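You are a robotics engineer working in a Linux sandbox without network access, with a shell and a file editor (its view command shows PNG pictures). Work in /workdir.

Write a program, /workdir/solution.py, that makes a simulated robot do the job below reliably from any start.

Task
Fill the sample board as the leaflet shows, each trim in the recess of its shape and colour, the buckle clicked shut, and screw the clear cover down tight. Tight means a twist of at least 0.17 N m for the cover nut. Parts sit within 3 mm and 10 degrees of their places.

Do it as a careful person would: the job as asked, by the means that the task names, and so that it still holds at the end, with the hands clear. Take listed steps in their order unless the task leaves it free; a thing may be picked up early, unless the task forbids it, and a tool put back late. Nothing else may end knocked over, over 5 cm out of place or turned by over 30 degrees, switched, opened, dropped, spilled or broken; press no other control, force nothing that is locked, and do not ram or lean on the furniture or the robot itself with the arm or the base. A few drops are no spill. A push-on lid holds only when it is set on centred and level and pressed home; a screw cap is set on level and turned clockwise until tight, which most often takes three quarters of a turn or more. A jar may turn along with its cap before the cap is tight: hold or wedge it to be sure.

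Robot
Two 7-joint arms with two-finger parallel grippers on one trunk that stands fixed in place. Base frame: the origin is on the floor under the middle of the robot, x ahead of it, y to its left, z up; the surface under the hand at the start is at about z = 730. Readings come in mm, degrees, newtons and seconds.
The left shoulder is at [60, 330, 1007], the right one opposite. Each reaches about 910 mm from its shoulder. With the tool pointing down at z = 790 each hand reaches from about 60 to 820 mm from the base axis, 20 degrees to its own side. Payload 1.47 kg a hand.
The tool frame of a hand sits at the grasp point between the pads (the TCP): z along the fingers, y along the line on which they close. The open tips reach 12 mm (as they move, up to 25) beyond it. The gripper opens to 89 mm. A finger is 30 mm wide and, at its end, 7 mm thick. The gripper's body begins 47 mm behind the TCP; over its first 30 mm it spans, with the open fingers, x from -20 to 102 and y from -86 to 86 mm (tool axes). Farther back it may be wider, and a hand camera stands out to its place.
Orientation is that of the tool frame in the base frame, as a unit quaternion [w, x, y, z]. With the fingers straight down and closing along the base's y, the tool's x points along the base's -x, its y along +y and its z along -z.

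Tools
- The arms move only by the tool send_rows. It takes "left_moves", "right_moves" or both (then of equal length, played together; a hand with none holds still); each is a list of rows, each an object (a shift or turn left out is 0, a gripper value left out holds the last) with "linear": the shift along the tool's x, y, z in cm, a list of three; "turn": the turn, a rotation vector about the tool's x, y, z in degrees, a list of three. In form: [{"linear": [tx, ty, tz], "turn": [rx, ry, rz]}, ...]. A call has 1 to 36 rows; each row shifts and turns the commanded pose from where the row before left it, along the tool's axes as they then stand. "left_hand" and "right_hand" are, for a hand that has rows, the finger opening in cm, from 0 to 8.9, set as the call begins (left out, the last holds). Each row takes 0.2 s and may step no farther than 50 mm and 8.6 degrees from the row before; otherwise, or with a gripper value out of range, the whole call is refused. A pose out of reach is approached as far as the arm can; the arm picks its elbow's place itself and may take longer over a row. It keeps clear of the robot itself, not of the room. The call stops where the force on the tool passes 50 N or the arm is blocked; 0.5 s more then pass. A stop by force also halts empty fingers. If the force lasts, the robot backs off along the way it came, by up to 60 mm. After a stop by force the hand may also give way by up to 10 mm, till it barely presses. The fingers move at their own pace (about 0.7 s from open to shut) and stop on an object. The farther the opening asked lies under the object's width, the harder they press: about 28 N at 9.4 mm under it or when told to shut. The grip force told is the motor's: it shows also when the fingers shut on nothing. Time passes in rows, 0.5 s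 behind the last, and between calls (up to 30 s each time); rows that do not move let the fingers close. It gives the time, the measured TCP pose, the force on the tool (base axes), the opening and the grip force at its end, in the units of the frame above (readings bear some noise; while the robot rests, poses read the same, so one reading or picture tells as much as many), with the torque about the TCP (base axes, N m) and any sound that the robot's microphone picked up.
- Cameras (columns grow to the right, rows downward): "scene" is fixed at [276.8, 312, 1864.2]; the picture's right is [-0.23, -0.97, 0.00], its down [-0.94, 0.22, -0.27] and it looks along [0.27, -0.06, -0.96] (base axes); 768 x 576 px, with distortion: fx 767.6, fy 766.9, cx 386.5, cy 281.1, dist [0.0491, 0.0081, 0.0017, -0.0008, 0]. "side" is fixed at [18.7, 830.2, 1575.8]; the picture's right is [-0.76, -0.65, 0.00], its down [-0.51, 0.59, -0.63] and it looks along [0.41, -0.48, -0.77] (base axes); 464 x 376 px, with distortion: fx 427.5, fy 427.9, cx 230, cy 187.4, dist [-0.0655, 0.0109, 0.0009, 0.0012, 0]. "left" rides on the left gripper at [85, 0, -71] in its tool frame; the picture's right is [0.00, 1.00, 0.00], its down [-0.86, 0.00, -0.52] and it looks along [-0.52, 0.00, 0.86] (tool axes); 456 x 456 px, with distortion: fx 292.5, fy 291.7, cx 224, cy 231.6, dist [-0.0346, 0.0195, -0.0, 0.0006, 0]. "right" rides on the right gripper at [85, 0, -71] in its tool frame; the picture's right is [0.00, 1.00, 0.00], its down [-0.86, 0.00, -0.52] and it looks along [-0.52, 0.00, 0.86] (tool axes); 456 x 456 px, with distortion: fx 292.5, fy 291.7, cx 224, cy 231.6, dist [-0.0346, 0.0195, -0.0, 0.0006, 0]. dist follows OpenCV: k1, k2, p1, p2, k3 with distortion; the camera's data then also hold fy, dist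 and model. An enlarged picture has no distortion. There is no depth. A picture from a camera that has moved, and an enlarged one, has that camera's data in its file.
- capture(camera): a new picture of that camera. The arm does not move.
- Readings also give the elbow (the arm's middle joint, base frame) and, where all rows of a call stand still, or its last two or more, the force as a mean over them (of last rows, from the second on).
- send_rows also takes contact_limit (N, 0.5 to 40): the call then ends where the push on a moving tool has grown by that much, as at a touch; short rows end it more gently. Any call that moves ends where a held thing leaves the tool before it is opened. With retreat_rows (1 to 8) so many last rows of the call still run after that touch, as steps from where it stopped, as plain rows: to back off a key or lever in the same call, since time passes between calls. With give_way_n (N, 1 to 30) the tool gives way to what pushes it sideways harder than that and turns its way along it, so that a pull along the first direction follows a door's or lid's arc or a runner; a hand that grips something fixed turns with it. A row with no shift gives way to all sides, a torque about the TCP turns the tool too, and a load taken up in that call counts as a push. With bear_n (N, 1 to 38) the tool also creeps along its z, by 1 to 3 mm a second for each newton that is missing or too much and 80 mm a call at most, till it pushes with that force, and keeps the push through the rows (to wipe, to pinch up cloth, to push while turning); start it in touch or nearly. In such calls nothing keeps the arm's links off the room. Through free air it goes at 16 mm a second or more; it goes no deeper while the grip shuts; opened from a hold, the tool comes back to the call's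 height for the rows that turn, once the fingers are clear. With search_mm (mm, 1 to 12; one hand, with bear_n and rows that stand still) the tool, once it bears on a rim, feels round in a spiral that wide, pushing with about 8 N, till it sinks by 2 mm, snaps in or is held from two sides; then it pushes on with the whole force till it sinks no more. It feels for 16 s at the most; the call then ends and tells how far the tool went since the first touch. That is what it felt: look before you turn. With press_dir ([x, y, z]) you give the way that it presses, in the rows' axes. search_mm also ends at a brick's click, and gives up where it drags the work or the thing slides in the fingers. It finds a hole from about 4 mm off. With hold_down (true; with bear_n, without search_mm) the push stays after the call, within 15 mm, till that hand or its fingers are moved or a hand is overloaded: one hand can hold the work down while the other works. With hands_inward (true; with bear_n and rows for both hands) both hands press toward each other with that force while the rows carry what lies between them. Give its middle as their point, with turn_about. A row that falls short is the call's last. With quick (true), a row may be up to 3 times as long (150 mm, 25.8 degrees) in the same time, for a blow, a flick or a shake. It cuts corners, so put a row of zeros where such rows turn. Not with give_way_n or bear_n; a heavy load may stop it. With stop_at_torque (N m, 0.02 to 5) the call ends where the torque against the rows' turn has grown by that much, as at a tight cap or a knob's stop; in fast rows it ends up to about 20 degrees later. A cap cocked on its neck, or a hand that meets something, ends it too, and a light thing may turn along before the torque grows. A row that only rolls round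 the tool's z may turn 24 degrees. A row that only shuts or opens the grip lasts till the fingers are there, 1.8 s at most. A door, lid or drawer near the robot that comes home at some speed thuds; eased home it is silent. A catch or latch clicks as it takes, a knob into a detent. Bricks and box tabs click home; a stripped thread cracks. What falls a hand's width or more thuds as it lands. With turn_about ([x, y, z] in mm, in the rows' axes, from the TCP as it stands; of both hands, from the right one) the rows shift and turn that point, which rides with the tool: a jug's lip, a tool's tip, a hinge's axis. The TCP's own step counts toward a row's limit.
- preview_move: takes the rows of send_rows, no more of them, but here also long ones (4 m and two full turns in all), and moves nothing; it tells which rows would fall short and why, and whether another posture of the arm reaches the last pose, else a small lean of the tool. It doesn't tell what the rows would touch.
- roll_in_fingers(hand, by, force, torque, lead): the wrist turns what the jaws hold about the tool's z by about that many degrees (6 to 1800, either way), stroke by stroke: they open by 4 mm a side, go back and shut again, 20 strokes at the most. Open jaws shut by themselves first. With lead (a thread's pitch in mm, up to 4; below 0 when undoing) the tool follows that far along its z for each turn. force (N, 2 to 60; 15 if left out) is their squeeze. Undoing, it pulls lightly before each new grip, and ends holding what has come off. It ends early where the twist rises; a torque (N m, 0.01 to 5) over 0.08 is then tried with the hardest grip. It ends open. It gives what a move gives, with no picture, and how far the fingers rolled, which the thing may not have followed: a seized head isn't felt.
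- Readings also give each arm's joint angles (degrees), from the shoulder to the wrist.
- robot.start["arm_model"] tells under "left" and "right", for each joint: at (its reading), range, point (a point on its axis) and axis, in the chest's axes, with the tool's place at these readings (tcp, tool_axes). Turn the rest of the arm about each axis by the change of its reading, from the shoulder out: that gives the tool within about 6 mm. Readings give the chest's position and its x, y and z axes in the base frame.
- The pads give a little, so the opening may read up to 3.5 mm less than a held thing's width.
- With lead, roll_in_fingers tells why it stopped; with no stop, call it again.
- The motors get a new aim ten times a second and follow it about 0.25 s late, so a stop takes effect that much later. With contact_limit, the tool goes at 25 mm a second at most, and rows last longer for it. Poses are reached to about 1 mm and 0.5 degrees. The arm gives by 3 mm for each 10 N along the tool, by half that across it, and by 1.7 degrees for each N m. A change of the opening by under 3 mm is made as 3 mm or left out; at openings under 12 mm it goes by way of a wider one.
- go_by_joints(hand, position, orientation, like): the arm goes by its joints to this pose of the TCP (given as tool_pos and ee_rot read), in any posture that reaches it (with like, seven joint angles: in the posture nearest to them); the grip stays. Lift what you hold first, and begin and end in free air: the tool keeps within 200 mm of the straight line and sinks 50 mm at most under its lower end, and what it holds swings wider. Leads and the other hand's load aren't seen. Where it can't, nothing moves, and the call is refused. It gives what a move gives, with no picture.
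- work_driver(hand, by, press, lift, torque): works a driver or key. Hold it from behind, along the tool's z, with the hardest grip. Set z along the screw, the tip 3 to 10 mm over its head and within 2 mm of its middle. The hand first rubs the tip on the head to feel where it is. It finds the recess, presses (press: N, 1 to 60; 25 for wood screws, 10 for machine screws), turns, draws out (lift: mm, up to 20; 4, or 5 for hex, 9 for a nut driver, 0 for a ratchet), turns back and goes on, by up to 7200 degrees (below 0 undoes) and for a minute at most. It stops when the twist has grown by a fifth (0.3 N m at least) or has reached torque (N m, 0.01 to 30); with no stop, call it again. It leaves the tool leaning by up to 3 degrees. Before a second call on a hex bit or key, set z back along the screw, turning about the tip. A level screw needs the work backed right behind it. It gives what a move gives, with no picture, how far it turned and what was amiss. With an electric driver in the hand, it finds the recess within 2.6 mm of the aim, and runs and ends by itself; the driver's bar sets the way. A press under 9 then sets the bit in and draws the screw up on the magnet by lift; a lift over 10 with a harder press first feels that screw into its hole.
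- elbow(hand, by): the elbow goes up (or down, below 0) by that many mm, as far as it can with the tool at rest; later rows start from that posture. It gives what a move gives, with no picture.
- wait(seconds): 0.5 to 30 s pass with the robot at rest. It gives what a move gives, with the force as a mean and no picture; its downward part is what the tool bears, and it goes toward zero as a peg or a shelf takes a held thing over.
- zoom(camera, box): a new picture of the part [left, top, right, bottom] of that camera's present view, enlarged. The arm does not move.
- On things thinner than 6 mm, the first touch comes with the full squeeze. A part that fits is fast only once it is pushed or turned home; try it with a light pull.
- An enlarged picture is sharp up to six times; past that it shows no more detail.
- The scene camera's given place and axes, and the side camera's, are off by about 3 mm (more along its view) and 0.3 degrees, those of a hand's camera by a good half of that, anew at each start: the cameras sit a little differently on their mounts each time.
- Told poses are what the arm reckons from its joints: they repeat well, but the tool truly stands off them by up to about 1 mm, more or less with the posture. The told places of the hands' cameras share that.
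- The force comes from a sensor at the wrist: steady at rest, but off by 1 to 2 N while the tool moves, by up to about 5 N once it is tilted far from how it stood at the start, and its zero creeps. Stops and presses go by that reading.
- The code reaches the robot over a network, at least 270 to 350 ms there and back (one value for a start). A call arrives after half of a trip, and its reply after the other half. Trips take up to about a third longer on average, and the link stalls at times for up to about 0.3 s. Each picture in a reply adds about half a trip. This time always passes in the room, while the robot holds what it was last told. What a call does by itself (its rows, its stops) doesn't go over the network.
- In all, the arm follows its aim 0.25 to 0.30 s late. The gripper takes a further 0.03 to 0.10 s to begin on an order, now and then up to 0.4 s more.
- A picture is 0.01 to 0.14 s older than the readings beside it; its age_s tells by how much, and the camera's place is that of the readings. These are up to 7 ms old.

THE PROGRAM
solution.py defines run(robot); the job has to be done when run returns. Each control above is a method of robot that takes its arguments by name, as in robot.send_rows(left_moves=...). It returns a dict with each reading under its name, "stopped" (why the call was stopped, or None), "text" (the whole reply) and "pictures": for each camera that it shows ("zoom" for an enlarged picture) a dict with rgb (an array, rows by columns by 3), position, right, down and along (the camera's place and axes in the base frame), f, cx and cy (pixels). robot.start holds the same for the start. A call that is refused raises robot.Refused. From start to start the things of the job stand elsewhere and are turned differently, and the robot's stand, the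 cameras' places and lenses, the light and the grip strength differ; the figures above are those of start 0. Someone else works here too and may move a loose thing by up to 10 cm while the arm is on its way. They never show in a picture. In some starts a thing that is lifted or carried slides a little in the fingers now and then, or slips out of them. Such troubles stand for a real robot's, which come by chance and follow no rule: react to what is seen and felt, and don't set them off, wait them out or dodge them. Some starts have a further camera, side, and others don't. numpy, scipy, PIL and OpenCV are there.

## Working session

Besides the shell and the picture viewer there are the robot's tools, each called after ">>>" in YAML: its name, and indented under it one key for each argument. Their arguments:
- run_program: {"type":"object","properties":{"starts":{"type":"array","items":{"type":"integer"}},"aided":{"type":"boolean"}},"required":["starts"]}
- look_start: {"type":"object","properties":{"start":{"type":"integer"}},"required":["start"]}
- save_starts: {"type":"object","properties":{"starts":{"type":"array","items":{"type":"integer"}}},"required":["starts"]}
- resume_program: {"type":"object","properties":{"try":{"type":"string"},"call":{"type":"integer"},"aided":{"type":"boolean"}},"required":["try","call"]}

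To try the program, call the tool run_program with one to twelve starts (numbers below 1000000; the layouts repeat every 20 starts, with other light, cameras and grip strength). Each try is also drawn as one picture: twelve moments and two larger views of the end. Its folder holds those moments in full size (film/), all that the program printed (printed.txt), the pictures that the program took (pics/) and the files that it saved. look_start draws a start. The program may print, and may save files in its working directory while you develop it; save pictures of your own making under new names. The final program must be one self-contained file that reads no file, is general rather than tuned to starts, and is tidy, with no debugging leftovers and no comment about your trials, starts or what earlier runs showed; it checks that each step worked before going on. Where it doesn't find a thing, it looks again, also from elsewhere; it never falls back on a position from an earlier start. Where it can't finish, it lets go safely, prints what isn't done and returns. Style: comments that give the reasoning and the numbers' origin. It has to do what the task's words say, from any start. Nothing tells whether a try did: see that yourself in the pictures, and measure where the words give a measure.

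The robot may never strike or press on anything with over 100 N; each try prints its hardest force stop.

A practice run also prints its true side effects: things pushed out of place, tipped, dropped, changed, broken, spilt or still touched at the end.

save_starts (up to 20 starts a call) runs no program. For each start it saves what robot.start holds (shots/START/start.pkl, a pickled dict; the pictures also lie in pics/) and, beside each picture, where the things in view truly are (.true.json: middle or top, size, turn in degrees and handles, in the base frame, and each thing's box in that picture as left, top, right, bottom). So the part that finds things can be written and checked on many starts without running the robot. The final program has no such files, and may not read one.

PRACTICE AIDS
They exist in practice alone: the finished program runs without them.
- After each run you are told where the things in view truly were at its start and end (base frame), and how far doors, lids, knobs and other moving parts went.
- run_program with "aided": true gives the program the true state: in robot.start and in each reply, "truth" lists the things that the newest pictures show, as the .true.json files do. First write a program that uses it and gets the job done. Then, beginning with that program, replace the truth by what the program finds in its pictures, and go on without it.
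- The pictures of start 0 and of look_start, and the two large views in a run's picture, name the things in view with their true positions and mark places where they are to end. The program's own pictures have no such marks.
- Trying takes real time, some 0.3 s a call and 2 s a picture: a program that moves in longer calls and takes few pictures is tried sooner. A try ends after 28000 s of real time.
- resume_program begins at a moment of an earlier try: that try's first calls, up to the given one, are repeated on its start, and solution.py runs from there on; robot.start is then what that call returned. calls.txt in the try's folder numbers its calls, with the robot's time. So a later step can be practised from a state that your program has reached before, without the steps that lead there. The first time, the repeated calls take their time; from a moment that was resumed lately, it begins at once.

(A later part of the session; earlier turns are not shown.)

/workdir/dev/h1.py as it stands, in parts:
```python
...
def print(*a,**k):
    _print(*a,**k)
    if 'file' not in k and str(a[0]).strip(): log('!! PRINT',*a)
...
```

>>> resume_program:
  try: "050_start156"
  call: 717

```text
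start 156: the program ran to its end; ended at 1483 s after 0 calls; force stops 0; side effects: none; picture: runs/055_start156/film.png
truly, at the start (base frame, mm): sample rope lock middle [402.0, 90.0, 736.0], turned 130.0 degrees; sample rope lock middle [408.0, -206.0, 736.0], turned -21.0 degrees; sample rope lock middle [445.0, -18.0, 736.0], turned 3.0 degrees; sample rope lock middle [543.0, -243.0, 736.0], turned -114.0 degrees; sample rope lock middle [478.0, -133.0, 736.0], turned -78.0 degrees; narrow ladder buckle middle [545.0, -50.0, 753.0], turned -90.0 degrees; medium ladder buckle middle [545.0, -110.0, 753.0], turned -90.0 degrees; wide ladder buckle middle [545.0, 25.0, 753.0], turned -90.0 degrees; narrow strap ring middle [610.0, 35.0, 752.0], turned -90.0 degrees; medium strap ring middle [610.0, -110.0, 752.0], turned -90.0 degrees; wide strap ring middle [610.0, -35.0, 752.0], turned -90.0 degrees; barrel toggle middle [362.0, -57.0, 743.0], turned -168.0 degrees; barrel toggle middle [413.0, 22.0, 743.0], turned 122.0 degrees; barrel toggle middle [596.0, -170.0, 737.0], turned -170.0 degrees; buckle socket middle [375.0, -112.0, 737.0], turned -12.0 degrees; board cover middle [544.0, 570.0, 743.0], turned -6.0 degrees
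truly, at the end (base frame, mm): sample rope lock middle [639.0, 352.0, 748.0], turned -89.0 degrees; sample rope lock middle [639.0, 303.0, 748.0], turned -90.0 degrees; sample rope lock middle [640.0, 252.0, 748.0], turned -90.0 degrees; sample rope lock middle [639.0, 201.0, 748.0], turned -90.0 degrees; sample rope lock middle [640.0, 152.0, 748.0], turned -91.0 degrees; narrow ladder buckle middle [577.0, 370.0, 746.0], turned -90.0 degrees; medium ladder buckle middle [577.0, 332.0, 746.0], turned -89.0 degrees; wide ladder buckle middle [578.0, 285.0, 746.0], turned -90.0 degrees; narrow strap ring middle [578.0, 230.0, 745.0], turned -90.0 degrees; medium strap ring middle [578.0, 189.0, 745.0], turned -90.0 degrees; wide strap ring middle [578.0, 140.0, 745.0], turned -90.0 degrees; barrel toggle middle [507.0, 356.0, 755.0], turned 89.0 degrees; barrel toggle middle [507.0, 318.0, 755.0], turned 90.0 degrees; barrel toggle middle [507.0, 279.0, 755.0], turned -84.0 degrees; buckle socket middle [507.0, 209.0, 749.0], turned 0.0 degrees; board cover middle [565.0, 252.0, 783.0], turned -90.0 degrees
['left_tool_pos: [469.5, 388.4, 805.2]', 'left_wrist_force: [-1.2, -0.3, 0.0]', 'left_moment: [0.06, -0.16, -0.02]', 'left_finger_gap: 31.7']
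```

>>> resume_program:
  try: "050_start156"
  call: 719

```text
start 156: the program ran to its end; ended at 1486 s after 0 calls; force stops 0; side effects: sb nut0 is still touched; picture: runs/056_start156/film.png
truly, at the start (base frame, mm): sample rope lock middle [402.0, 90.0, 736.0], turned 130.0 degrees; sample rope lock middle [408.0, -206.0, 736.0], turned -21.0 degrees; sample rope lock middle [445.0, -18.0, 736.0], turned 3.0 degrees; sample rope lock middle [543.0, -243.0, 736.0], turned -114.0 degrees; sample rope lock middle [478.0, -133.0, 736.0], turned -78.0 degrees; narrow ladder buckle middle [545.0, -50.0, 753.0], turned -90.0 degrees; medium ladder buckle middle [545.0, -110.0, 753.0], turned -90.0 degrees; wide ladder buckle middle [545.0, 25.0, 753.0], turned -90.0 degrees; narrow strap ring middle [610.0, 35.0, 752.0], turned -90.0 degrees; medium strap ring middle [610.0, -110.0, 752.0], turned -90.0 degrees; wide strap ring middle [610.0, -35.0, 752.0], turned -90.0 degrees; barrel toggle middle [362.0, -57.0, 743.0], turned -168.0 degrees; barrel toggle middle [413.0, 22.0, 743.0], turned 122.0 degrees; barrel toggle middle [596.0, -170.0, 737.0], turned -170.0 degrees; buckle socket middle [375.0, -112.0, 737.0], turned -12.0 degrees; board cover middle [544.0, 570.0, 743.0], turned -6.0 degrees
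truly, at the end (base frame, mm): sample rope lock middle [639.0, 352.0, 748.0], turned -89.0 degrees; sample rope lock middle [639.0, 303.0, 748.0], turned -90.0 degrees; sample rope lock middle [640.0, 252.0, 748.0], turned -90.0 degrees; sample rope lock middle [639.0, 201.0, 748.0], turned -90.0 degrees; sample rope lock middle [640.0, 152.0, 748.0], turned -91.0 degrees; narrow ladder buckle middle [577.0, 370.0, 746.0], turned -90.0 degrees; medium ladder buckle middle [577.0, 332.0, 746.0], turned -89.0 degrees; wide ladder buckle middle [578.0, 285.0, 746.0], turned -90.0 degrees; narrow strap ring middle [578.0, 230.0, 745.0], turned -91.0 degrees; medium strap ring middle [578.0, 189.0, 745.0], turned -90.0 degrees; wide strap ring middle [578.0, 140.0, 745.0], turned -90.0 degrees; barrel toggle middle [507.0, 356.0, 755.0], turned 89.0 degrees; barrel toggle middle [507.0, 318.0, 755.0], turned 90.0 degrees; barrel toggle middle [507.0, 279.0, 755.0], turned -84.0 degrees; buckle socket middle [507.0, 209.0, 749.0], turned 0.0 degrees; board cover middle [565.0, 252.0, 783.0], turned -90.0 degrees
['left_tool_pos: [469.0, 388.5, 805.3]', 'left_wrist_force: [-1.3, -0.3, 0.2]', 'left_moment: [0.03, -0.17, -0.08]', 'left_finger_gap: 21.6', 'stopped in row 4 (left hand): the torque grew by the amount asked; the commanded pose is now the measured one']
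```

```bash
cd /workdir && cat > solution.py <<'EOF'
def show(r):
    print([l for l in r['text'].splitlines() if l.startswith(('clock','left_tool','left_ee','left_wrist','left_mom','left_finger','left_grip','heard','stopped'))])
def run(robot):
    show(robot.start)
    show(robot.send_rows(left_moves=[{}], left_hand=3.2))
EOF
```

```text
(no output)
```

>>> resume_program:
  try: "050_start156"
  call: 719

```text
start 156: the program ran to its end; ended at 1488 s after 1 calls; force stops 0; side effects: none; picture: runs/057_start156/film.png
truly, at the start (base frame, mm): sample rope lock middle [402.0, 90.0, 736.0], turned 130.0 degrees; sample rope lock middle [408.0, -206.0, 736.0], turned -21.0 degrees; sample rope lock middle [445.0, -18.0, 736.0], turned 3.0 degrees; sample rope lock middle [543.0, -243.0, 736.0], turned -114.0 degrees; sample rope lock middle [478.0, -133.0, 736.0], turned -78.0 degrees; narrow ladder buckle middle [545.0, -50.0, 753.0], turned -90.0 degrees; medium ladder buckle middle [545.0, -110.0, 753.0], turned -90.0 degrees; wide ladder buckle middle [545.0, 25.0, 753.0], turned -90.0 degrees; narrow strap ring middle [610.0, 35.0, 752.0], turned -90.0 degrees; medium strap ring middle [610.0, -110.0, 752.0], turned -90.0 degrees; wide strap ring middle [610.0, -35.0, 752.0], turned -90.0 degrees; barrel toggle middle [362.0, -57.0, 743.0], turned -168.0 degrees; barrel toggle middle [413.0, 22.0, 743.0], turned 122.0 degrees; barrel toggle middle [596.0, -170.0, 737.0], turned -170.0 degrees; buckle socket middle [375.0, -112.0, 737.0], turned -12.0 degrees; board cover middle [544.0, 570.0, 743.0], turned -6.0 degrees
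truly, at the end (base frame, mm): sample rope lock middle [639.0, 352.0, 748.0], turned -89.0 degrees; sample rope lock middle [639.0, 303.0, 748.0], turned -90.0 degrees; sample rope lock middle [640.0, 252.0, 748.0], turned -90.0 degrees; sample rope lock middle [639.0, 201.0, 748.0], turned -90.0 degrees; sample rope lock middle [640.0, 152.0, 748.0], turned -91.0 degrees; narrow ladder buckle middle [577.0, 370.0, 746.0], turned -90.0 degrees; medium ladder buckle middle [577.0, 332.0, 746.0], turned -89.0 degrees; wide ladder buckle middle [578.0, 285.0, 746.0], turned -90.0 degrees; narrow strap ring middle [578.0, 230.0, 745.0], turned -90.0 degrees; medium strap ring middle [578.0, 189.0, 745.0], turned -90.0 degrees; wide strap ring middle [581.0, 141.0, 748.0], turned -83.0 degrees; barrel toggle middle [507.0, 356.0, 755.0], turned 89.0 degrees; barrel toggle middle [507.0, 318.0, 755.0], turned 90.0 degrees; barrel toggle middle [507.0, 279.0, 755.0], turned -84.0 degrees; buckle socket middle [507.0, 209.0, 749.0], turned 0.0 degrees; board cover middle [565.0, 252.0, 783.0], turned -90.0 degrees
['clock: 1486.0', 'left_tool_pos: [469.0, 388.5, 805.3]', 'left_ee_rot: [-0.001, 0.25, 0.968, 0.002]', 'left_wrist_force: [-1.3, -0.3, 0.2]', 'left_moment: [0.03, -0.17, -0.08]', 'left_finger_gap: 21.6', 'left_grip_force: 27.8', 'stopped in row 4 (left hand): the torque grew by the amount asked; the commanded pose is now the measured one']
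['clock: 1487.4', 'left_tool_pos: [469.0, 388.5, 805.3]', 'left_ee_rot: [-0.001, 0.247, 0.969, 0.002]', 'left_wrist_force: [-1.1, -0.3, 0.2]', 'left_moment: [0.05, -0.16, -0.03]', 'left_finger_gap: 31.7', 'left_grip_force: 0.0']
```

```bash
cd /workdir && cat > solution.py <<'EOF'
def show(r):
    print([l for l in r['text'].splitlines() if l.startswith(('clock','left_tool','left_ee','left_wrist','left_mom','left_finger','left_grip','heard','stopped'))])
def run(robot):
    for k in range(4):
        show(robot.send_rows(left_moves=[{}]*3))
EOF
```

```text
(no output)
```

>>> resume_program:
  try: "050_start156"
  call: 719

```text
start 156: the program ran to its end; ended at 1492 s after 4 calls; force stops 0; side effects: sb nut0 is still touched; picture: runs/058_start156/film.png
truly, at the start (base frame, mm): sample rope lock middle [402.0, 90.0, 736.0], turned 130.0 degrees; sample rope lock middle [408.0, -206.0, 736.0], turned -21.0 degrees; sample rope lock middle [445.0, -18.0, 736.0], turned 3.0 degrees; sample rope lock middle [543.0, -243.0, 736.0], turned -114.0 degrees; sample rope lock middle [478.0, -133.0, 736.0], turned -78.0 degrees; narrow ladder buckle middle [545.0, -50.0, 753.0], turned -90.0 degrees; medium ladder buckle middle [545.0, -110.0, 753.0], turned -90.0 degrees; wide ladder buckle middle [545.0, 25.0, 753.0], turned -90.0 degrees; narrow strap ring middle [610.0, 35.0, 752.0], turned -90.0 degrees; medium strap ring middle [610.0, -110.0, 752.0], turned -90.0 degrees; wide strap ring middle [610.0, -35.0, 752.0], turned -90.0 degrees; barrel toggle middle [362.0, -57.0, 743.0], turned -168.0 degrees; barrel toggle middle [413.0, 22.0, 743.0], turned 122.0 degrees; barrel toggle middle [596.0, -170.0, 737.0], turned -170.0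 degrees; buckle socket middle [375.0, -112.0, 737.0], turned -12.0 degrees; board cover middle [544.0, 570.0, 743.0], turned -6.0 degrees
truly, at the end (base frame, mm): sample rope lock middle [639.0, 352.0, 748.0], turned -89.0 degrees; sample rope lock middle [639.0, 303.0, 748.0], turned -90.0 degrees; sample rope lock middle [640.0, 252.0, 748.0], turned -90.0 degrees; sample rope lock middle [639.0, 201.0, 748.0], turned -90.0 degrees; sample rope lock middle [640.0, 152.0, 748.0], turned -91.0 degrees; narrow ladder buckle middle [577.0, 370.0, 746.0], turned -90.0 degrees; medium ladder buckle middle [577.0, 332.0, 746.0], turned -89.0 degrees; wide ladder buckle middle [578.0, 285.0, 746.0], turned -90.0 degrees; narrow strap ring middle [578.0, 230.0, 745.0], turned -91.0 degrees; medium strap ring middle [578.0, 189.0, 745.0], turned -90.0 degrees; wide strap ring middle [578.0, 140.0, 745.0], turned -90.0 degrees; barrel toggle middle [507.0, 356.0, 755.0], turned 89.0 degrees; barrel toggle middle [507.0, 318.0, 755.0], turned 90.0 degrees; barrel toggle middle [507.0, 279.0, 755.0], turned -84.0 degrees; buckle socket middle [507.0, 209.0, 749.0], turned 0.0 degrees; board cover middle [565.0, 252.0, 783.0], turned -90.0 degrees
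['clock: 1487.6', 'left_tool_pos: [469.0, 388.5, 805.3]', 'left_ee_rot: [-0.001, 0.246, 0.969, 0.002]', 'left_wrist_force: [-1.0, -0.3, 0.2]', 'left_moment: [-0.02, -0.08, 0.06]', 'left_finger_gap: 21.6', 'left_grip_force: 28.0']
['clock: 1489.1', 'left_tool_pos: [469.0, 388.5, 805.3]', 'left_ee_rot: [-0.001, 0.246, 0.969, 0.001]', 'left_wrist_force: [-0.9, -0.4, 0.3]', 'left_moment: [0.12, -0.16, 0.03]', 'left_finger_gap: 21.6', 'left_grip_force: 27.9']
['clock: 1490.7', 'left_tool_pos: [469.0, 388.5, 805.3]', 'left_ee_rot: [-0.001, 0.246, 0.969, 0.001]', 'left_wrist_force: [-1.5, -0.7, 0.7]', 'left_moment: [0.03, -0.14, 0.03]', 'left_finger_gap: 21.6', 'left_grip_force: 28.2']
['clock: 1492.2', 'left_tool_pos: [469.0, 388.5, 805.3]', 'left_ee_rot: [0.0, 0.245, 0.969, 0.002]', 'left_wrist_force: [-1.0, -0.3, 0.2]', 'left_moment: [0.02, -0.1, 0.13]', 'left_finger_gap: 21.6', 'left_grip_force: 27.8']
```

```bash
cd /workdir && cat > solution.py <<'EOF'
def show(r):
    print([l for l in r['text'].splitlines() if l.startswith(('clock','left_tool','left_ee','left_wrist','left_mom','left_finger','left_grip','heard','stopped'))])
def run(robot):
    for g in (1.6, 2.0, 2.35, 3.2):
        show(robot.send_rows(left_moves=[{}], left_hand=g))
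EOF
```

```text
(no output)
```

>>> resume_program:
  try: "050_start156"
  call: 719

```text
start 156: the program ran to its end; ended at 1493 s after 4 calls; force stops 0; side effects: none; picture: runs/059_start156/film.png
truly, at the start (base frame, mm): sample rope lock middle [402.0, 90.0, 736.0], turned 130.0 degrees; sample rope lock middle [408.0, -206.0, 736.0], turned -21.0 degrees; sample rope lock middle [445.0, -18.0, 736.0], turned 3.0 degrees; sample rope lock middle [543.0, -243.0, 736.0], turned -114.0 degrees; sample rope lock middle [478.0, -133.0, 736.0], turned -78.0 degrees; narrow ladder buckle middle [545.0, -50.0, 753.0], turned -90.0 degrees; medium ladder buckle middle [545.0, -110.0, 753.0], turned -90.0 degrees; wide ladder buckle middle [545.0, 25.0, 753.0], turned -90.0 degrees; narrow strap ring middle [610.0, 35.0, 752.0], turned -90.0 degrees; medium strap ring middle [610.0, -110.0, 752.0], turned -90.0 degrees; wide strap ring middle [610.0, -35.0, 752.0], turned -90.0 degrees; barrel toggle middle [362.0, -57.0, 743.0], turned -168.0 degrees; barrel toggle middle [413.0, 22.0, 743.0], turned 122.0 degrees; barrel toggle middle [596.0, -170.0, 737.0], turned -170.0 degrees; buckle socket middle [375.0, -112.0, 737.0], turned -12.0 degrees; board cover middle [544.0, 570.0, 743.0], turned -6.0 degrees
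truly, at the end (base frame, mm): sample rope lock middle [639.0, 352.0, 748.0], turned -89.0 degrees; sample rope lock middle [639.0, 303.0, 748.0], turned -90.0 degrees; sample rope lock middle [640.0, 252.0, 748.0], turned -90.0 degrees; sample rope lock middle [639.0, 201.0, 748.0], turned -90.0 degrees; sample rope lock middle [640.0, 152.0, 748.0], turned -91.0 degrees; narrow ladder buckle middle [577.0, 370.0, 746.0], turned -90.0 degrees; medium ladder buckle middle [577.0, 332.0, 746.0], turned -89.0 degrees; wide ladder buckle middle [578.0, 285.0, 746.0], turned -90.0 degrees; narrow strap ring middle [578.0, 230.0, 745.0], turned -91.0 degrees; medium strap ring middle [578.0, 189.0, 745.0], turned -90.0 degrees; wide strap ring middle [578.0, 140.0, 745.0], turned -90.0 degrees; barrel toggle middle [507.0, 356.0, 755.0], turned 89.0 degrees; barrel toggle middle [507.0, 318.0, 755.0], turned 90.0 degrees; barrel toggle middle [507.0, 279.0, 755.0], turned -84.0 degrees; buckle socket middle [507.0, 209.0, 749.0], turned 0.0 degrees; board cover middle [565.0, 252.0, 783.0], turned -90.0 degrees
['clock: 1487.8', 'left_tool_pos: [469.0, 388.5, 805.3]', 'left_ee_rot: [-0.001, 0.246, 0.969, 0.002]', 'left_wrist_force: [-0.9, -0.5, 0.2]', 'left_moment: [0.03, -0.11, 0.06]', 'left_finger_gap: 21.6', 'left_grip_force: 17.5']
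['clock: 1489.5', 'left_tool_pos: [469.0, 388.5, 805.3]', 'left_ee_rot: [-0.001, 0.245, 0.969, 0.001]', 'left_wrist_force: [-1.2, -0.4, 0.2]', 'left_moment: [0.08, -0.18, -0.03]', 'left_finger_gap: 21.6', 'left_grip_force: 16.3']
['clock: 1491.2', 'left_tool_pos: [469.0, 388.5, 805.3]', 'left_ee_rot: [0.0, 0.25, 0.968, 0.002]', 'left_wrist_force: [-1.0, -0.2, 0.2]', 'left_moment: [0.05, -0.15, -0.03]', 'left_finger_gap: 22.7', 'left_grip_force: 0.1']
['clock: 1492.6', 'left_tool_pos: [469.0, 388.5, 805.3]', 'left_ee_rot: [0.0, 0.25, 0.968, 0.002]', 'left_wrist_force: [-1.1, -0.3, 0.2]', 'left_moment: [0.07, -0.15, -0.03]', 'left_finger_gap: 32.0', 'left_grip_force: 0.0']
```

```bash
cd /workdir && cat > solution.py <<'EOF'
def run(robot):
    r = robot.capture(camera="scene")
    print(str(r['truth'])[:2500])
EOF
```

```text
(no output)
```

>>> resume_program:
  try: "050_start156"
  call: 717
  aided: true

```text
start 156: the program ran to its end; ended at 1483 s after 1 calls; force stops 0; side effects: none; picture: runs/060_start156/film.png
truly, at the start (base frame, mm): sample rope lock middle [402.0, 90.0, 736.0], turned 130.0 degrees; sample rope lock middle [408.0, -206.0, 736.0], turned -21.0 degrees; sample rope lock middle [445.0, -18.0, 736.0], turned 3.0 degrees; sample rope lock middle [543.0, -243.0, 736.0], turned -114.0 degrees; sample rope lock middle [478.0, -133.0, 736.0], turned -78.0 degrees; narrow ladder buckle middle [545.0, -50.0, 753.0], turned -90.0 degrees; medium ladder buckle middle [545.0, -110.0, 753.0], turned -90.0 degrees; wide ladder buckle middle [545.0, 25.0, 753.0], turned -90.0 degrees; narrow strap ring middle [610.0, 35.0, 752.0], turned -90.0 degrees; medium strap ring middle [610.0, -110.0, 752.0], turned -90.0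 degrees; wide strap ring middle [610.0, -35.0, 752.0], turned -90.0 degrees; barrel toggle middle [362.0, -57.0, 743.0], turned -168.0 degrees; barrel toggle middle [413.0, 22.0, 743.0], turned 122.0 degrees; barrel toggle middle [596.0, -170.0, 737.0], turned -170.0 degrees; buckle socket middle [375.0, -112.0, 737.0], turned -12.0 degrees; board cover middle [544.0, 570.0, 743.0], turned -6.0 degrees
truly, at the end (base frame, mm): sample rope lock middle [639.0, 352.0, 748.0], turned -89.0 degrees; sample rope lock middle [639.0, 303.0, 748.0], turned -90.0 degrees; sample rope lock middle [640.0, 252.0, 748.0], turned -90.0 degrees; sample rope lock middle [639.0, 201.0, 748.0], turned -90.0 degrees; sample rope lock middle [640.0, 152.0, 748.0], turned -91.0 degrees; narrow ladder buckle middle [577.0, 370.0, 746.0], turned -90.0 degrees; medium ladder buckle middle [577.0, 332.0, 746.0], turned -89.0 degrees; wide ladder buckle middle [578.0, 285.0, 746.0], turned -90.0 degrees; narrow strap ring middle [578.0, 230.0, 745.0], turned -90.0 degrees; medium strap ring middle [578.0, 189.0, 745.0], turned -90.0 degrees; wide strap ring middle [578.0, 140.0, 745.0], turned -90.0 degrees; barrel toggle middle [507.0, 356.0, 755.0], turned 89.0 degrees; barrel toggle middle [507.0, 318.0, 755.0], turned 90.0 degrees; barrel toggle middle [507.0, 279.0, 755.0], turned -84.0 degrees; buckle socket middle [507.0, 209.0, 749.0], turned 0.0 degrees; board cover middle [565.0, 252.0, 783.0], turned -90.0 degrees
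[{'name': 'sample rope lock', 'centre': [639.0, 352.0, 748.0], 'size': [42.0, 37.0, 11.0], 'yaw': -89.0, 'tilt': 0, 'foot_top_z': [742.0, 753.0]}, {'name': 'sample rope lock', 'centre': [639.0, 303.0, 748.0], 'size': [42.0, 37.0, 11.0], 'yaw': -90.0, 'tilt': 0, 'foot_top_z': [742.0, 753.0]}, {'name': 'sample rope lock', 'centre': [640.0, 252.0, 748.0], 'size': [42.0, 37.0, 11.0], 'yaw': -90.0, 'tilt': 0, 'foot_top_z': [742.0, 753.0]}, {'name': 'sample rope lock', 'centre': [639.0, 201.0, 748.0], 'size': [42.0, 37.0, 11.0], 'yaw': -90.0, 'tilt': 0, 'foot_top_z': [742.0, 753.0]}, {'name': 'sample rope lock', 'centre': [640.0, 152.0, 748.0], 'size': [42.0, 37.0, 11.0], 'yaw': -91.0, 'tilt': 0, 'foot_top_z': [742.0, 753.0]}, {'name': 'narrow ladder buckle', 'centre': [577.0, 370.0, 746.0], 'size': [28.0, 33.0, 8.0], 'yaw': -90.0, 'tilt': 0, 'foot_top_z': [742.0, 750.0]}, {'name': 'medium ladder buckle', 'centre': [577.0, 332.0, 746.0], 'size': [33.0, 36.0, 8.0], 'yaw': -89.0, 'tilt': 0, 'foot_top_z': [742.0, 750.0]}, {'name': 'wide ladder buckle', 'centre': [578.0, 285.0, 746.0], 'size': [46.0, 43.0, 8.0], 'yaw': -90.0, 'tilt': 0, 'foot_top_z': [742.0, 750.0]}, {'name': 'narrow strap ring', 'centre': [578.0, 230.0, 745.0], 'size': [29.0, 24.0, 6.0], 'yaw': -90.0, 'tilt': 0, 'foot_top_z': [742.0, 748.0]}, {'name': 'medium strap ring', 'centre': [578.0, 189.0, 745.0], 'size': [34.0, 27.0, 6.0], 'yaw': -90.0, 'tilt': 0, 'foot_top_z': [742.0, 748.0]}, {'name': 'wide strap ring', 'centre': [578.0, 140.0, 745.0], 'size': [47.0, 34.0, 6.0], 'yaw': -90.0, 'tilt': 0, 'foot_top_z': [742.0, 748.0]}, {'name': 'barrel toggle', 'centre': [507.0, 356.0, 755.0], 'size': [15.0, 15.0, 26.0], 'yaw': 89.0, 'tilt': 0, 'foot_top_z': [742.0, 768.0]}, {'name': 'barrel toggle', 'centre': [507.0, 318.0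, 755.0], 'size': [15.0, 15.0, 26.0], 'yaw': 90.0, 'tilt': 0, 'foot_top_z': [742.0, 768.0]}, {'name': 'barrel toggle', 'centre': [507.0, 279.0, 755.0], 'size': [15.0, 15.0, 26.0], 'yaw': -84.0, 'tilt': 0, 'foot_top_z': [742.0, 768.0]}, {'name': 'buckle socket', 'centre': [507.0, 209.0, 749.0], 'size': [32.0, 14.0, 40.0], 'yaw': 0.0, 'tilt': 90, 'foot_top_z': [742.0, 756.0]}, {'name': 'board cover', 'centre': [565.0, 252.0, 783.0], 'size': [296.0, 214.0, 25.0], 'yaw': -90.0, 'tilt': 0, 'foot_top_z': [771.0, 796.0]}]
```

```bash
cd /workdir && cat > dev/jolt.py <<'EOF'
import numpy as np
from scipy.spatial.transform import Rotation as R
def pose(r):
    w,x,y,z = r['left_ee_rot']; T=np.eye(4); T[:3,:3]=R.from_quat([x,y,z,w]).as_matrix(); T[:3,3]=r['left_tool_pos']; return T
def run(robot):
    rng=np.random.default_rng(1)
    home=pose(robot.start); last=[robot.start]; prev=[None]
    def send(rows,**k):
        last[0]=robot.send_rows(left_moves=rows,**k); return last[0]
    def state():
        t=robot.capture(camera="scene")['truth']
        s={(x['name'],round(x['centre'][1]/1.0)):None for x in t}
        a=np.array([x['centre']+[x['yaw']] for x in t])
        if prev[0] is None or len(a)!=len(prev[0]): d=-1,-1,-1
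        else:
            dd=abs(a-prev[0]); d=int(dd[:-1].sum()),int(dd[:-1].max()),int(dd[-1].sum())
        prev[0]=a; return d
    state()
    V={'A':((1.0,),(3.2,)),'B':((2.4,2.0,1.0),(2.0,2.35,3.2)),'C':((2.0,1.0),(2.0,3.2)),'D':((2.4,1.0),(2.35,3.2))}
    tot={k:[] for k in V}
    for n in range(16):
        for k,(gs,rs) in V.items():
            goal=home.copy(); goal[:2,3]+=rng.normal(0,0.25,2)
            goal[:3,:3]=goal[:3,:3]@R.from_rotvec([0,0,np.radians(rng.uniform(0,20))]).as_matrix()
            d=np.linalg.inv(pose(last[0]))@goal
            rv=np.degrees(R.from_matrix(d[:3,:3]).as_rotvec()); c=int(np.linalg.norm(rv)/8)+1
            send([{'linear':(d[:3,3]/10).tolist()}]+[{'turn':(rv/c).tolist()}]*c)
            for g in gs: send([{}],left_hand=g)
            m0=last[0]['left_moment']
            a=state()
            r=send([{'turn':[0,0,4]}]*20,stop_at_torque=0.3)
            b=state()
            for g in rs: send([{}],left_hand=g)
            c=state()
            tot[k].append((a[0],b[0],c[0]))
            print(n,k,a,b,c,m0,r['left_moment'],r['left_wrist_force'],(r['stopped'] or '')[:20])
    for k in V: print(k,np.mean(tot[k],0),np.max(tot[k],0))
EOF
cp dev/jolt.py solution.py
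```

```text
(no output)
```

>>> resume_program:
  try: "050_start156"
  call: 717
  aided: true

```text
start 156: the program ran to its end; ended at 2583 s after 577 calls; force stops 0; side effects: none; picture: runs/061_start156/film.png
truly, at the start (base frame, mm): sample rope lock middle [402.0, 90.0, 736.0], turned 130.0 degrees; sample rope lock middle [408.0, -206.0, 736.0], turned -21.0 degrees; sample rope lock middle [445.0, -18.0, 736.0], turned 3.0 degrees; sample rope lock middle [543.0, -243.0, 736.0], turned -114.0 degrees; sample rope lock middle [478.0, -133.0, 736.0], turned -78.0 degrees; narrow ladder buckle middle [545.0, -50.0, 753.0], turned -90.0 degrees; medium ladder buckle middle [545.0, -110.0, 753.0], turned -90.0 degrees; wide ladder buckle middle [545.0, 25.0, 753.0], turned -90.0 degrees; narrow strap ring middle [610.0, 35.0, 752.0], turned -90.0 degrees; medium strap ring middle [610.0, -110.0, 752.0], turned -90.0 degrees; wide strap ring middle [610.0, -35.0, 752.0], turned -90.0 degrees; barrel toggle middle [362.0, -57.0, 743.0], turned -168.0 degrees; barrel toggle middle [413.0, 22.0, 743.0], turned 122.0 degrees; barrel toggle middle [596.0, -170.0, 737.0], turned -170.0 degrees; buckle socket middle [375.0, -112.0, 737.0], turned -12.0 degrees; board cover middle [544.0, 570.0, 743.0], turned -6.0 degrees
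truly, at the end (base frame, mm): sample rope lock middle [639.0, 351.0, 748.0], turned -89.0 degrees; sample rope lock middle [638.0, 301.0, 748.0], turned -90.0 degrees; sample rope lock middle [639.0, 251.0, 748.0], turned -90.0 degrees; sample rope lock middle [638.0, 200.0, 748.0], turned -90.0 degrees; sample rope lock middle [638.0, 151.0, 748.0], turned -91.0 degrees; narrow ladder buckle middle [577.0, 369.0, 746.0], turned -90.0 degrees; medium ladder buckle middle [577.0, 331.0, 746.0], turned -90.0 degrees; wide ladder buckle middle [578.0, 284.0, 746.0], turned -90.0 degrees; narrow strap ring middle [577.0, 229.0, 745.0], turned -91.0 degrees; medium strap ring middle [577.0, 189.0, 745.0], turned -90.0 degrees; wide strap ring middle [576.0, 144.0, 747.0], turned -92.0 degrees; barrel toggle middle [507.0, 355.0, 755.0], turned 89.0 degrees; barrel toggle middle [507.0, 317.0, 755.0], turned 90.0 degrees; barrel toggle middle [506.0, 278.0, 755.0], turned -84.0 degrees; buckle socket middle [506.0, 209.0, 749.0], turned 0.0 degrees; board cover middle [564.0, 251.0, 783.0], turned -90.0 degrees
1.7, -0.3] 
9 D (0, 0, 0) (0, 0, 0) (0, 0, 0) [0.06, -0.22, 0.04] [0.03, -0.27, 0.06] [-1.8, -0.3, -0.1] 
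10 A (0, 0, 0) (0, 0, 0) (0, 0, 0) [0.07, -0.22, 0.03] [0.03, -0.28, 0.26] [-1.5, -0.1, 0.0] 
10 B (1, 1, 0) (1, 1, 0) (0, 0, 0) [0.11, -0.21, 0.12] [0.0, -0.29, 0.05] [-0.8, -2.0, 0.0] 
10 C (7, 1, 1) (0, 0, 0) (0, 0, 0) [-0.02, -0.23, -0.01] [0.09, -0.25, 0.01] [-1.9, -0.1, -0.2] 
10 D (1, 1, 0) (0, 0, 0) (0, 0, 0) [0.02, -0.24, 0.05] [0.11, -0.22, 0.13] [-0.4, -1.5, -0.1] 
11 A (2, 1, 0) (1, 1, 0) (9, 5, 0) [0.16, -0.25, 0.0] [0.1, -0.23, 0.27] [-2.6, -0.4, 0.1] 
11 B (0, 0, 0) (1, 1, 0) (2, 1, 0) [0.18, -0.32, 0.02] [0.11, -0.13, 0.23] [-5.1, -0.9, 1.3] 
11 C (2, 1, 0) (0, 0, 0) (0, 0, 0) [0.17, -0.24, 0.05] [0.11, -0.29, -0.02] [-2.0, -0.4, 0.3] stopped in row 3 (le
11 D (0, 0, 0) (1, 1, 0) (0, 0, 0) [-0.01, -0.18, -0.01] [0.11, -0.32, 0.05] [-1.9, -0.6, 0.1] 
12 A (0, 0, 0) (0, 0, 0) (1, 1, 0) [0.08, -0.23, 0.08] [0.07, -0.27, 0.06] [-2.5, 0.1, 0.1] 
12 B (0, 0, 0) (0, 0, 0) (0, 0, 0) [0.08, -0.33, 0.04] [0.07, -0.3, 0.11] [-1.9, -0.2, 0.1] 
12 C (0, 0, 0) (2, 1, 0) (1, 1, 0) [0.14, -0.36, 0.13] [0.09, -0.38, 0.06] [0.8, 0.0, 0.2] 
12 D (0, 0, 0) (2, 1, 0) (0, 0, 0) [0.19, -0.36, 0.06] [0.1, -0.29, 0.02] [-2.2, -0.4, 1.3] 
13 A (0, 0, 0) (0, 0, 0) (0, 0, 0) [0.1, -0.29, 0.03] [0.08, -0.31, 0.05] [-2.7, -0.4, 0.4] 
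13 B (0, 0, 0) (0, 0, 0) (0, 0, 0) [0.02, -0.28, 0.03] [0.11, -0.35, 0.13] [-2.1, -0.3, 0.1] 
13 C (0, 0, 0) (0, 0, 0) (0, 0, 0) [0.05, -0.25, 0.11] [0.11, -0.32, 0.06] [-2.5, -0.5, 0.7] 
13 D (0, 0, 0) (3, 1, 0) (0, 0, 0) [0.08, -0.41, 0.06] [0.1, -0.29, 0.27] [-4.2, 1.3, 1.3] 
14 A (1, 1, 0) (1, 1, 0) (0, 0, 0) [-0.02, -0.25, 0.05] [0.08, -0.23, 0.06] [-2.6, -0.3, 1.0] 
14 B (0, 0, 0) (0, 0, 0) (0, 0, 0) [0.1, -0.27, 0.06] [0.09, -0.27, 0.02] [-2.7, -0.4, 1.2] 
14 C (0, 0, 0) (4, 1, 0) (2, 1, 0) [0.0, -0.24, 0.03] [0.11, -0.22, 0.21] [-3.9, 1.3, 0.4] 
14 D (1, 1, 0) (0, 0, 0) (1, 1, 0) [0.21, -0.31, 0.06] [0.1, -0.22, 0.03] [-2.5, -0.7, 1.1] 
15 A (1, 1, 0) (2, 1, 0) (0, 0, 0) [0.03, -0.21, -0.01] [0.09, -0.2, 0.15] [-2.3, -0.3, 0.9] 
15 B (2, 1, 0) (2, 1, 0) (2, 1, 0) [0.07, -0.2, 0.0] [0.1, -0.34, 0.15] [1.4, -0.3, 0.4] 
15 C (5, 1, 0) (2, 1, 0) (6, 1, 1) [0.01, -0.16, 0.01] [0.1, -0.27, 0.02] [-1.8, -0.5, 0.5] 
15 D (0, 0, 0) (1, 1, 0) (0, 0, 0) [-0.02, -0.2, -0.09] [0.12, -0.19, 0.15] [-1.7, -0.5, 0.7] 
A [2.0625 0.5    0.625 ] [7 2 9]
B [0.25   0.4375 0.4375] [2 2 2]
C [1.25  0.875 0.625] [7 4 6]
D [0.375  0.625  0.1875] [1 3 2]
```

```bash
cd /workdir && cut -c1-130 runs/061_start156/printed.txt
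```

```text
0 A (6, 1, 0) (0, 0, 0) (0, 0, 0) [0.02, -0.13, -0.01] [0.04, -0.15, -0.04] [-1.1, -0.4, 0.1] stopped in row 19 (l
0 B (0, 0, 0) (1, 1, 0) (0, 0, 0) [-0.02, -0.19, -0.08] [0.02, -0.19, 0.07] [-0.9, -0.2, 0.1] 
0 C (5, 1, 0) (1, 1, 0) (0, 0, 0) [0.05, -0.14, 0.02] [0.04, -0.18, 0.08] [-1.0, -0.1, 0.2] 
0 D (1, 1, 0) (0, 0, 0) (0, 0, 0) [0.04, -0.17, -0.06] [0.02, -0.2, -0.08] [-1.3, -0.3, 0.2] stopped in row 3 (le
1 A (0, 0, 0) (1, 1, 0) (0, 0, 0) [0.09, -0.2, 0.0] [0.01, -0.19, -0.04] [-1.2, -0.2, 0.1] stopped in row 19 (l
1 B (1, 1, 0) (0, 0, 0) (0, 0, 0) [0.05, -0.17, 0.01] [0.05, -0.07, 0.09] [-1.0, 0.0, 0.4] 
1 C (0, 0, 0) (0, 0, 0) (0, 0, 0) [0.05, -0.19, 0.05] [-0.01, -0.12, 0.04] [-3.7, 0.1, 1.8] 
1 D (0, 0, 0) (0, 0, 0) (0, 0, 0) [0.0, -0.17, -0.05] [0.03, -0.17, 0.04] [-1.5, -0.1, 0.6] 
2 A (3, 1, 0) (0, 0, 0) (0, 0, 0) [-0.07, -0.17, -0.09] [0.0, -0.2, 0.07] [-1.5, -0.1, 0.4] 
2 B (0, 0, 0) (0, 0, 0) (0, 0, 0) [0.0, -0.21, 0.02] [0.03, -0.05, 0.0] [-4.6, 0.1, 1.3] 
2 C (0, 0, 0) (1, 1, 0) (1, 1, 0) [-0.01, -0.15, -0.11] [0.06, -0.12, 0.07] [-0.8, 0.2, 0.4] 
2 D (1, 1, 0) (1, 1, 0) (0, 0, 0) [-0.01, -0.15, -0.05] [0.05, -0.15, 0.03] [-1.8, -0.1, 0.7] 
3 A (3, 1, 0) (2, 1, 0) (0, 0, 0) [0.09, -0.22, -0.06] [0.0, -0.14, 0.12] [-4.3, 0.6, 1.3] 
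3 B (0, 0, 0) (0, 0, 0) (0, 0, 0) [0.0, -0.2, -0.05] [0.02, -0.18, -0.07] [-1.6, 0.4, 0.5] stopped in row 17 (l
3 C (1, 1, 0) (0, 0, 0) (0, 0, 0) [-0.07, -0.17, -0.07] [0.0, -0.16, -0.03] [-1.1, -0.2, 0.5] stopped in row 10 (l
3 D (0, 0, 0) (0, 0, 0) (0, 0, 0) [0.11, -0.2, -0.03] [0.01, -0.07, 0.06] [-0.8, 0.1, 0.6] 
4 A (3, 1, 0) (0, 0, 0) (0, 0, 0) [0.02, -0.14, 0.01] [0.06, -0.15, 0.15] [-1.2, -0.1, 0.6] 
4 B (0, 0, 0) (0, 0, 0) (0, 0, 0) [-0.1, -0.15, -0.1] [-0.01, -0.19, 0.12] [-1.3, 0.1, 0.7] 
4 C (0, 0, 0) (1, 1, 0) (0, 0, 0) [-0.06, -0.15, -0.04] [0.01, -0.17, 0.1] [-1.1, 0.0, 1.0] 
4 D (0, 0, 0) (0, 0, 0) (0, 0, 0) [0.1, -0.19, -0.04] [0.01, -0.19, 0.2] [-3.5, -0.3, 0.7] 
5 A (1, 1, 0) (0, 0, 1) (0, 0, 0) [-0.02, -0.21, -0.11] [0.05, -0.21, -0.07] [-1.4, 0.1, 0.6] stopped in row 19 (l
5 B (0, 0, 0) (0, 0, 0) (0, 0, 0) [-0.02, -0.2, -0.08] [0.04, -0.2, 0.25] [-1.4, 0.0, 0.5] 
5 C (0, 0, 0) (0, 0, 0) (0, 0, 0) [0.06, -0.19, -0.09] [0.03, -0.18, 0.16] [-1.5, -0.1, 0.6] 
5 D (0, 0, 0) (0, 0, 1) (0, 0, 0) [0.08, -0.24, -0.06] [0.02, -0.22, -0.06] [-2.1, -0.4, 0.6] stopped in row 6 (le
6 A (0, 0, 1) (0, 0, 0) (0, 0, 0) [0.07, -0.23, 0.04] [0.02, -0.24, 0.21] [-1.8, 0.1, 0.7] 
6 B (0, 0, 0) (2, 1, 0) (2, 1, 0) [0.08, -0.24, -0.06] [-0.02, -0.21, 0.13] [-4.3, 0.0, 1.5] 
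6 C (0, 0, 0) (0, 0, 0) (0, 0, 0) [0.01, -0.22, 0.03] [0.0, -0.26, 0.21] [-1.9, 0.0, 0.4] 
6 D (0, 0, 0) (0, 0, 0) (0, 0, 0) [-0.02, -0.24, -0.02] [0.08, -0.24, 0.12] [-1.8, 0.0, 0.4] 
7 A (1, 1, 0) (0, 0, 0) (0, 0, 0) [0.12, -0.27, 0.01] [0.04, -0.22, -0.07] [-1.4, -0.2, 0.5] stopped in row 4 (le
7 B (0, 0, 0) (0, 0, 0) (1, 1, 0) [0.03, -0.24, -0.05] [0.04, -0.27, 0.14] [-2.1, 0.4, 0.7] 
7 C (0, 0, 0) (0, 0, 0) (0, 0, 0) [-0.06, -0.26, -0.06] [0.06, -0.24, 0.13] [-2.6, 1.7, 0.6] 
7 D (1, 1, 0) (0, 0, 0) (0, 0, 0) [0.13, -0.34, 0.0] [0.08, -0.3, 0.19] [-2.2, -0.4, 0.3] 
8 A (5, 1, 0) (1, 1, 0) (0, 0, 0) [-0.02, -0.23, -0.05] [0.05, -0.28, -0.03] [-1.7, -0.5, 0.2] stopped in row 15 (l
8 B (0, 0, 0) (0, 0, 0) (0, 0, 0) [0.04, -0.27, -0.02] [0.02, -0.25, 0.19] [-1.6, 0.2, 0.3] 
8 C (0, 0, 0) (2, 1, 0) (0, 0, 0) [0.01, -0.2, 0.03] [0.06, -0.17, 0.19] [-2.2, -0.1, 0.4] 
8 D (1, 1, 0) (2, 1, 0) (2, 1, 0) [-0.06, -0.25, 0.03] [0.03, -0.16, 0.04] [-5.7, 0.6, 0.9] 
9 A (7, 1, 1) (0, 0, 0) (0, 0, 0) [-0.01, -0.24, 0.07] [0.04, -0.13, 0.02] [-1.6, 0.0, 0.1] 
9 B (0, 0, 0) (0, 0, 0) (0, 0, 0) [0.1, -0.28, 0.0] [0.0, -0.26, 0.21] [-1.7, 0.1, 0.0] 
9 C (0, 0, 0) (1, 1, 0) (0, 0, 0) [0.1, -0.25, 0.07] [0.02, -0.2, 0.08] [-3.6, 1.7, -0.3] 
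9 D (0, 0, 0) (0, 0, 0) (0, 0, 0) [0.06, -0.22, 0.04] [0.03, -0.27, 0.06] [-1.8, -0.3, -0.1] 
10 A (0, 0, 0) (0, 0, 0) (0, 0, 0) [0.07, -0.22, 0.03] [0.03, -0.28, 0.26] [-1.5, -0.1, 0.0] 
10 B (1, 1, 0) (1, 1, 0) (0, 0, 0) [0.11, -0.21, 0.12] [0.0, -0.29, 0.05] [-0.8, -2.0, 0.0] 
10 C (7, 1, 1) (0, 0, 0) (0, 0, 0) [-0.02, -0.23, -0.01] [0.09, -0.25, 0.01] [-1.9, -0.1, -0.2] 
10 D (1, 1, 0) (0, 0, 0) (0, 0, 0) [0.02, -0.24, 0.05] [0.11, -0.22, 0.13] [-0.4, -1.5, -0.1] 
11 A (2, 1, 0) (1, 1, 0) (9, 5, 0) [0.16, -0.25, 0.0] [0.1, -0.23, 0.27] [-2.6, -0.4, 0.1] 
11 B (0, 0, 0) (1, 1, 0) (2, 1, 0) [0.18, -0.32, 0.02] [0.11, -0.13, 0.23] [-5.1, -0.9, 1.3] 
11 C (2, 1, 0) (0, 0, 0) (0, 0, 0) [0.17, -0.24, 0.05] [0.11, -0.29, -0.02] [-2.0, -0.4, 0.3] stopped in row 3 (le
11 D (0, 0, 0) (1, 1, 0) (0, 0, 0) [-0.01, -0.18, -0.01] [0.11, -0.32, 0.05] [-1.9, -0.6, 0.1] 
12 A (0, 0, 0) (0, 0, 0) (1, 1, 0) [0.08, -0.23, 0.08] [0.07, -0.27, 0.06] [-2.5, 0.1, 0.1] 
12 B (0, 0, 0) (0, 0, 0) (0, 0, 0) [0.08, -0.33, 0.04] [0.07, -0.3, 0.11] [-1.9, -0.2, 0.1] 
12 C (0, 0, 0) (2, 1, 0) (1, 1, 0) [0.14, -0.36, 0.13] [0.09, -0.38, 0.06] [0.8, 0.0, 0.2] 
12 D (0, 0, 0) (2, 1, 0) (0, 0, 0) [0.19, -0.36, 0.06] [0.1, -0.29, 0.02] [-2.2, -0.4, 1.3] 
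13 A (0, 0, 0) (0, 0, 0) (0, 0, 0) [0.1, -0.29, 0.03] [0.08, -0.31, 0.05] [-2.7, -0.4, 0.4] 
13 B (0, 0, 0) (0, 0, 0) (0, 0, 0) [0.02, -0.28, 0.03] [0.11, -0.35, 0.13] [-2.1, -0.3, 0.1] 
13 C (0, 0, 0) (0, 0, 0) (0, 0, 0) [0.05, -0.25, 0.11] [0.11, -0.32, 0.06] [-2.5, -0.5, 0.7] 
13 D (0, 0, 0) (3, 1, 0) (0, 0, 0) [0.08, -0.41, 0.06] [0.1, -0.29, 0.27] [-4.2, 1.3, 1.3] 
14 A (1, 1, 0) (1, 1, 0) (0, 0, 0) [-0.02, -0.25, 0.05] [0.08, -0.23, 0.06] [-2.6, -0.3, 1.0] 
14 B (0, 0, 0) (0, 0, 0) (0, 0, 0) [0.1, -0.27, 0.06] [0.09, -0.27, 0.02] [-2.7, -0.4, 1.2] 
14 C (0, 0, 0) (4, 1, 0) (2, 1, 0) [0.0, -0.24, 0.03] [0.11, -0.22, 0.21] [-3.9, 1.3, 0.4] 
14 D (1, 1, 0) (0, 0, 0) (1, 1, 0) [0.21, -0.31, 0.06] [0.1, -0.22, 0.03] [-2.5, -0.7, 1.1] 
15 A (1, 1, 0) (2, 1, 0) (0, 0, 0) [0.03, -0.21, -0.01] [0.09, -0.2, 0.15] [-2.3, -0.3, 0.9] 
15 B (2, 1, 0) (2, 1, 0) (2, 1, 0) [0.07, -0.2, 0.0] [0.1, -0.34, 0.15] [1.4, -0.3, 0.4] 
15 C (5, 1, 0) (2, 1, 0) (6, 1, 1) [0.01, -0.16, 0.01] [0.1, -0.27, 0.02] [-1.8, -0.5, 0.5] 
15 D (0, 0, 0) (1, 1, 0) (0, 0, 0) [-0.02, -0.2, -0.09] [0.12, -0.19, 0.15] [-1.7, -0.5, 0.7] 
A [2.0625 0.5    0.625 ] [7 2 9]
B [0.25   0.4375 0.4375] [2 2 2]
C [1.25  0.875 0.625] [7 4 6]
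D [0.375  0.625  0.1875] [1 3 2]
```

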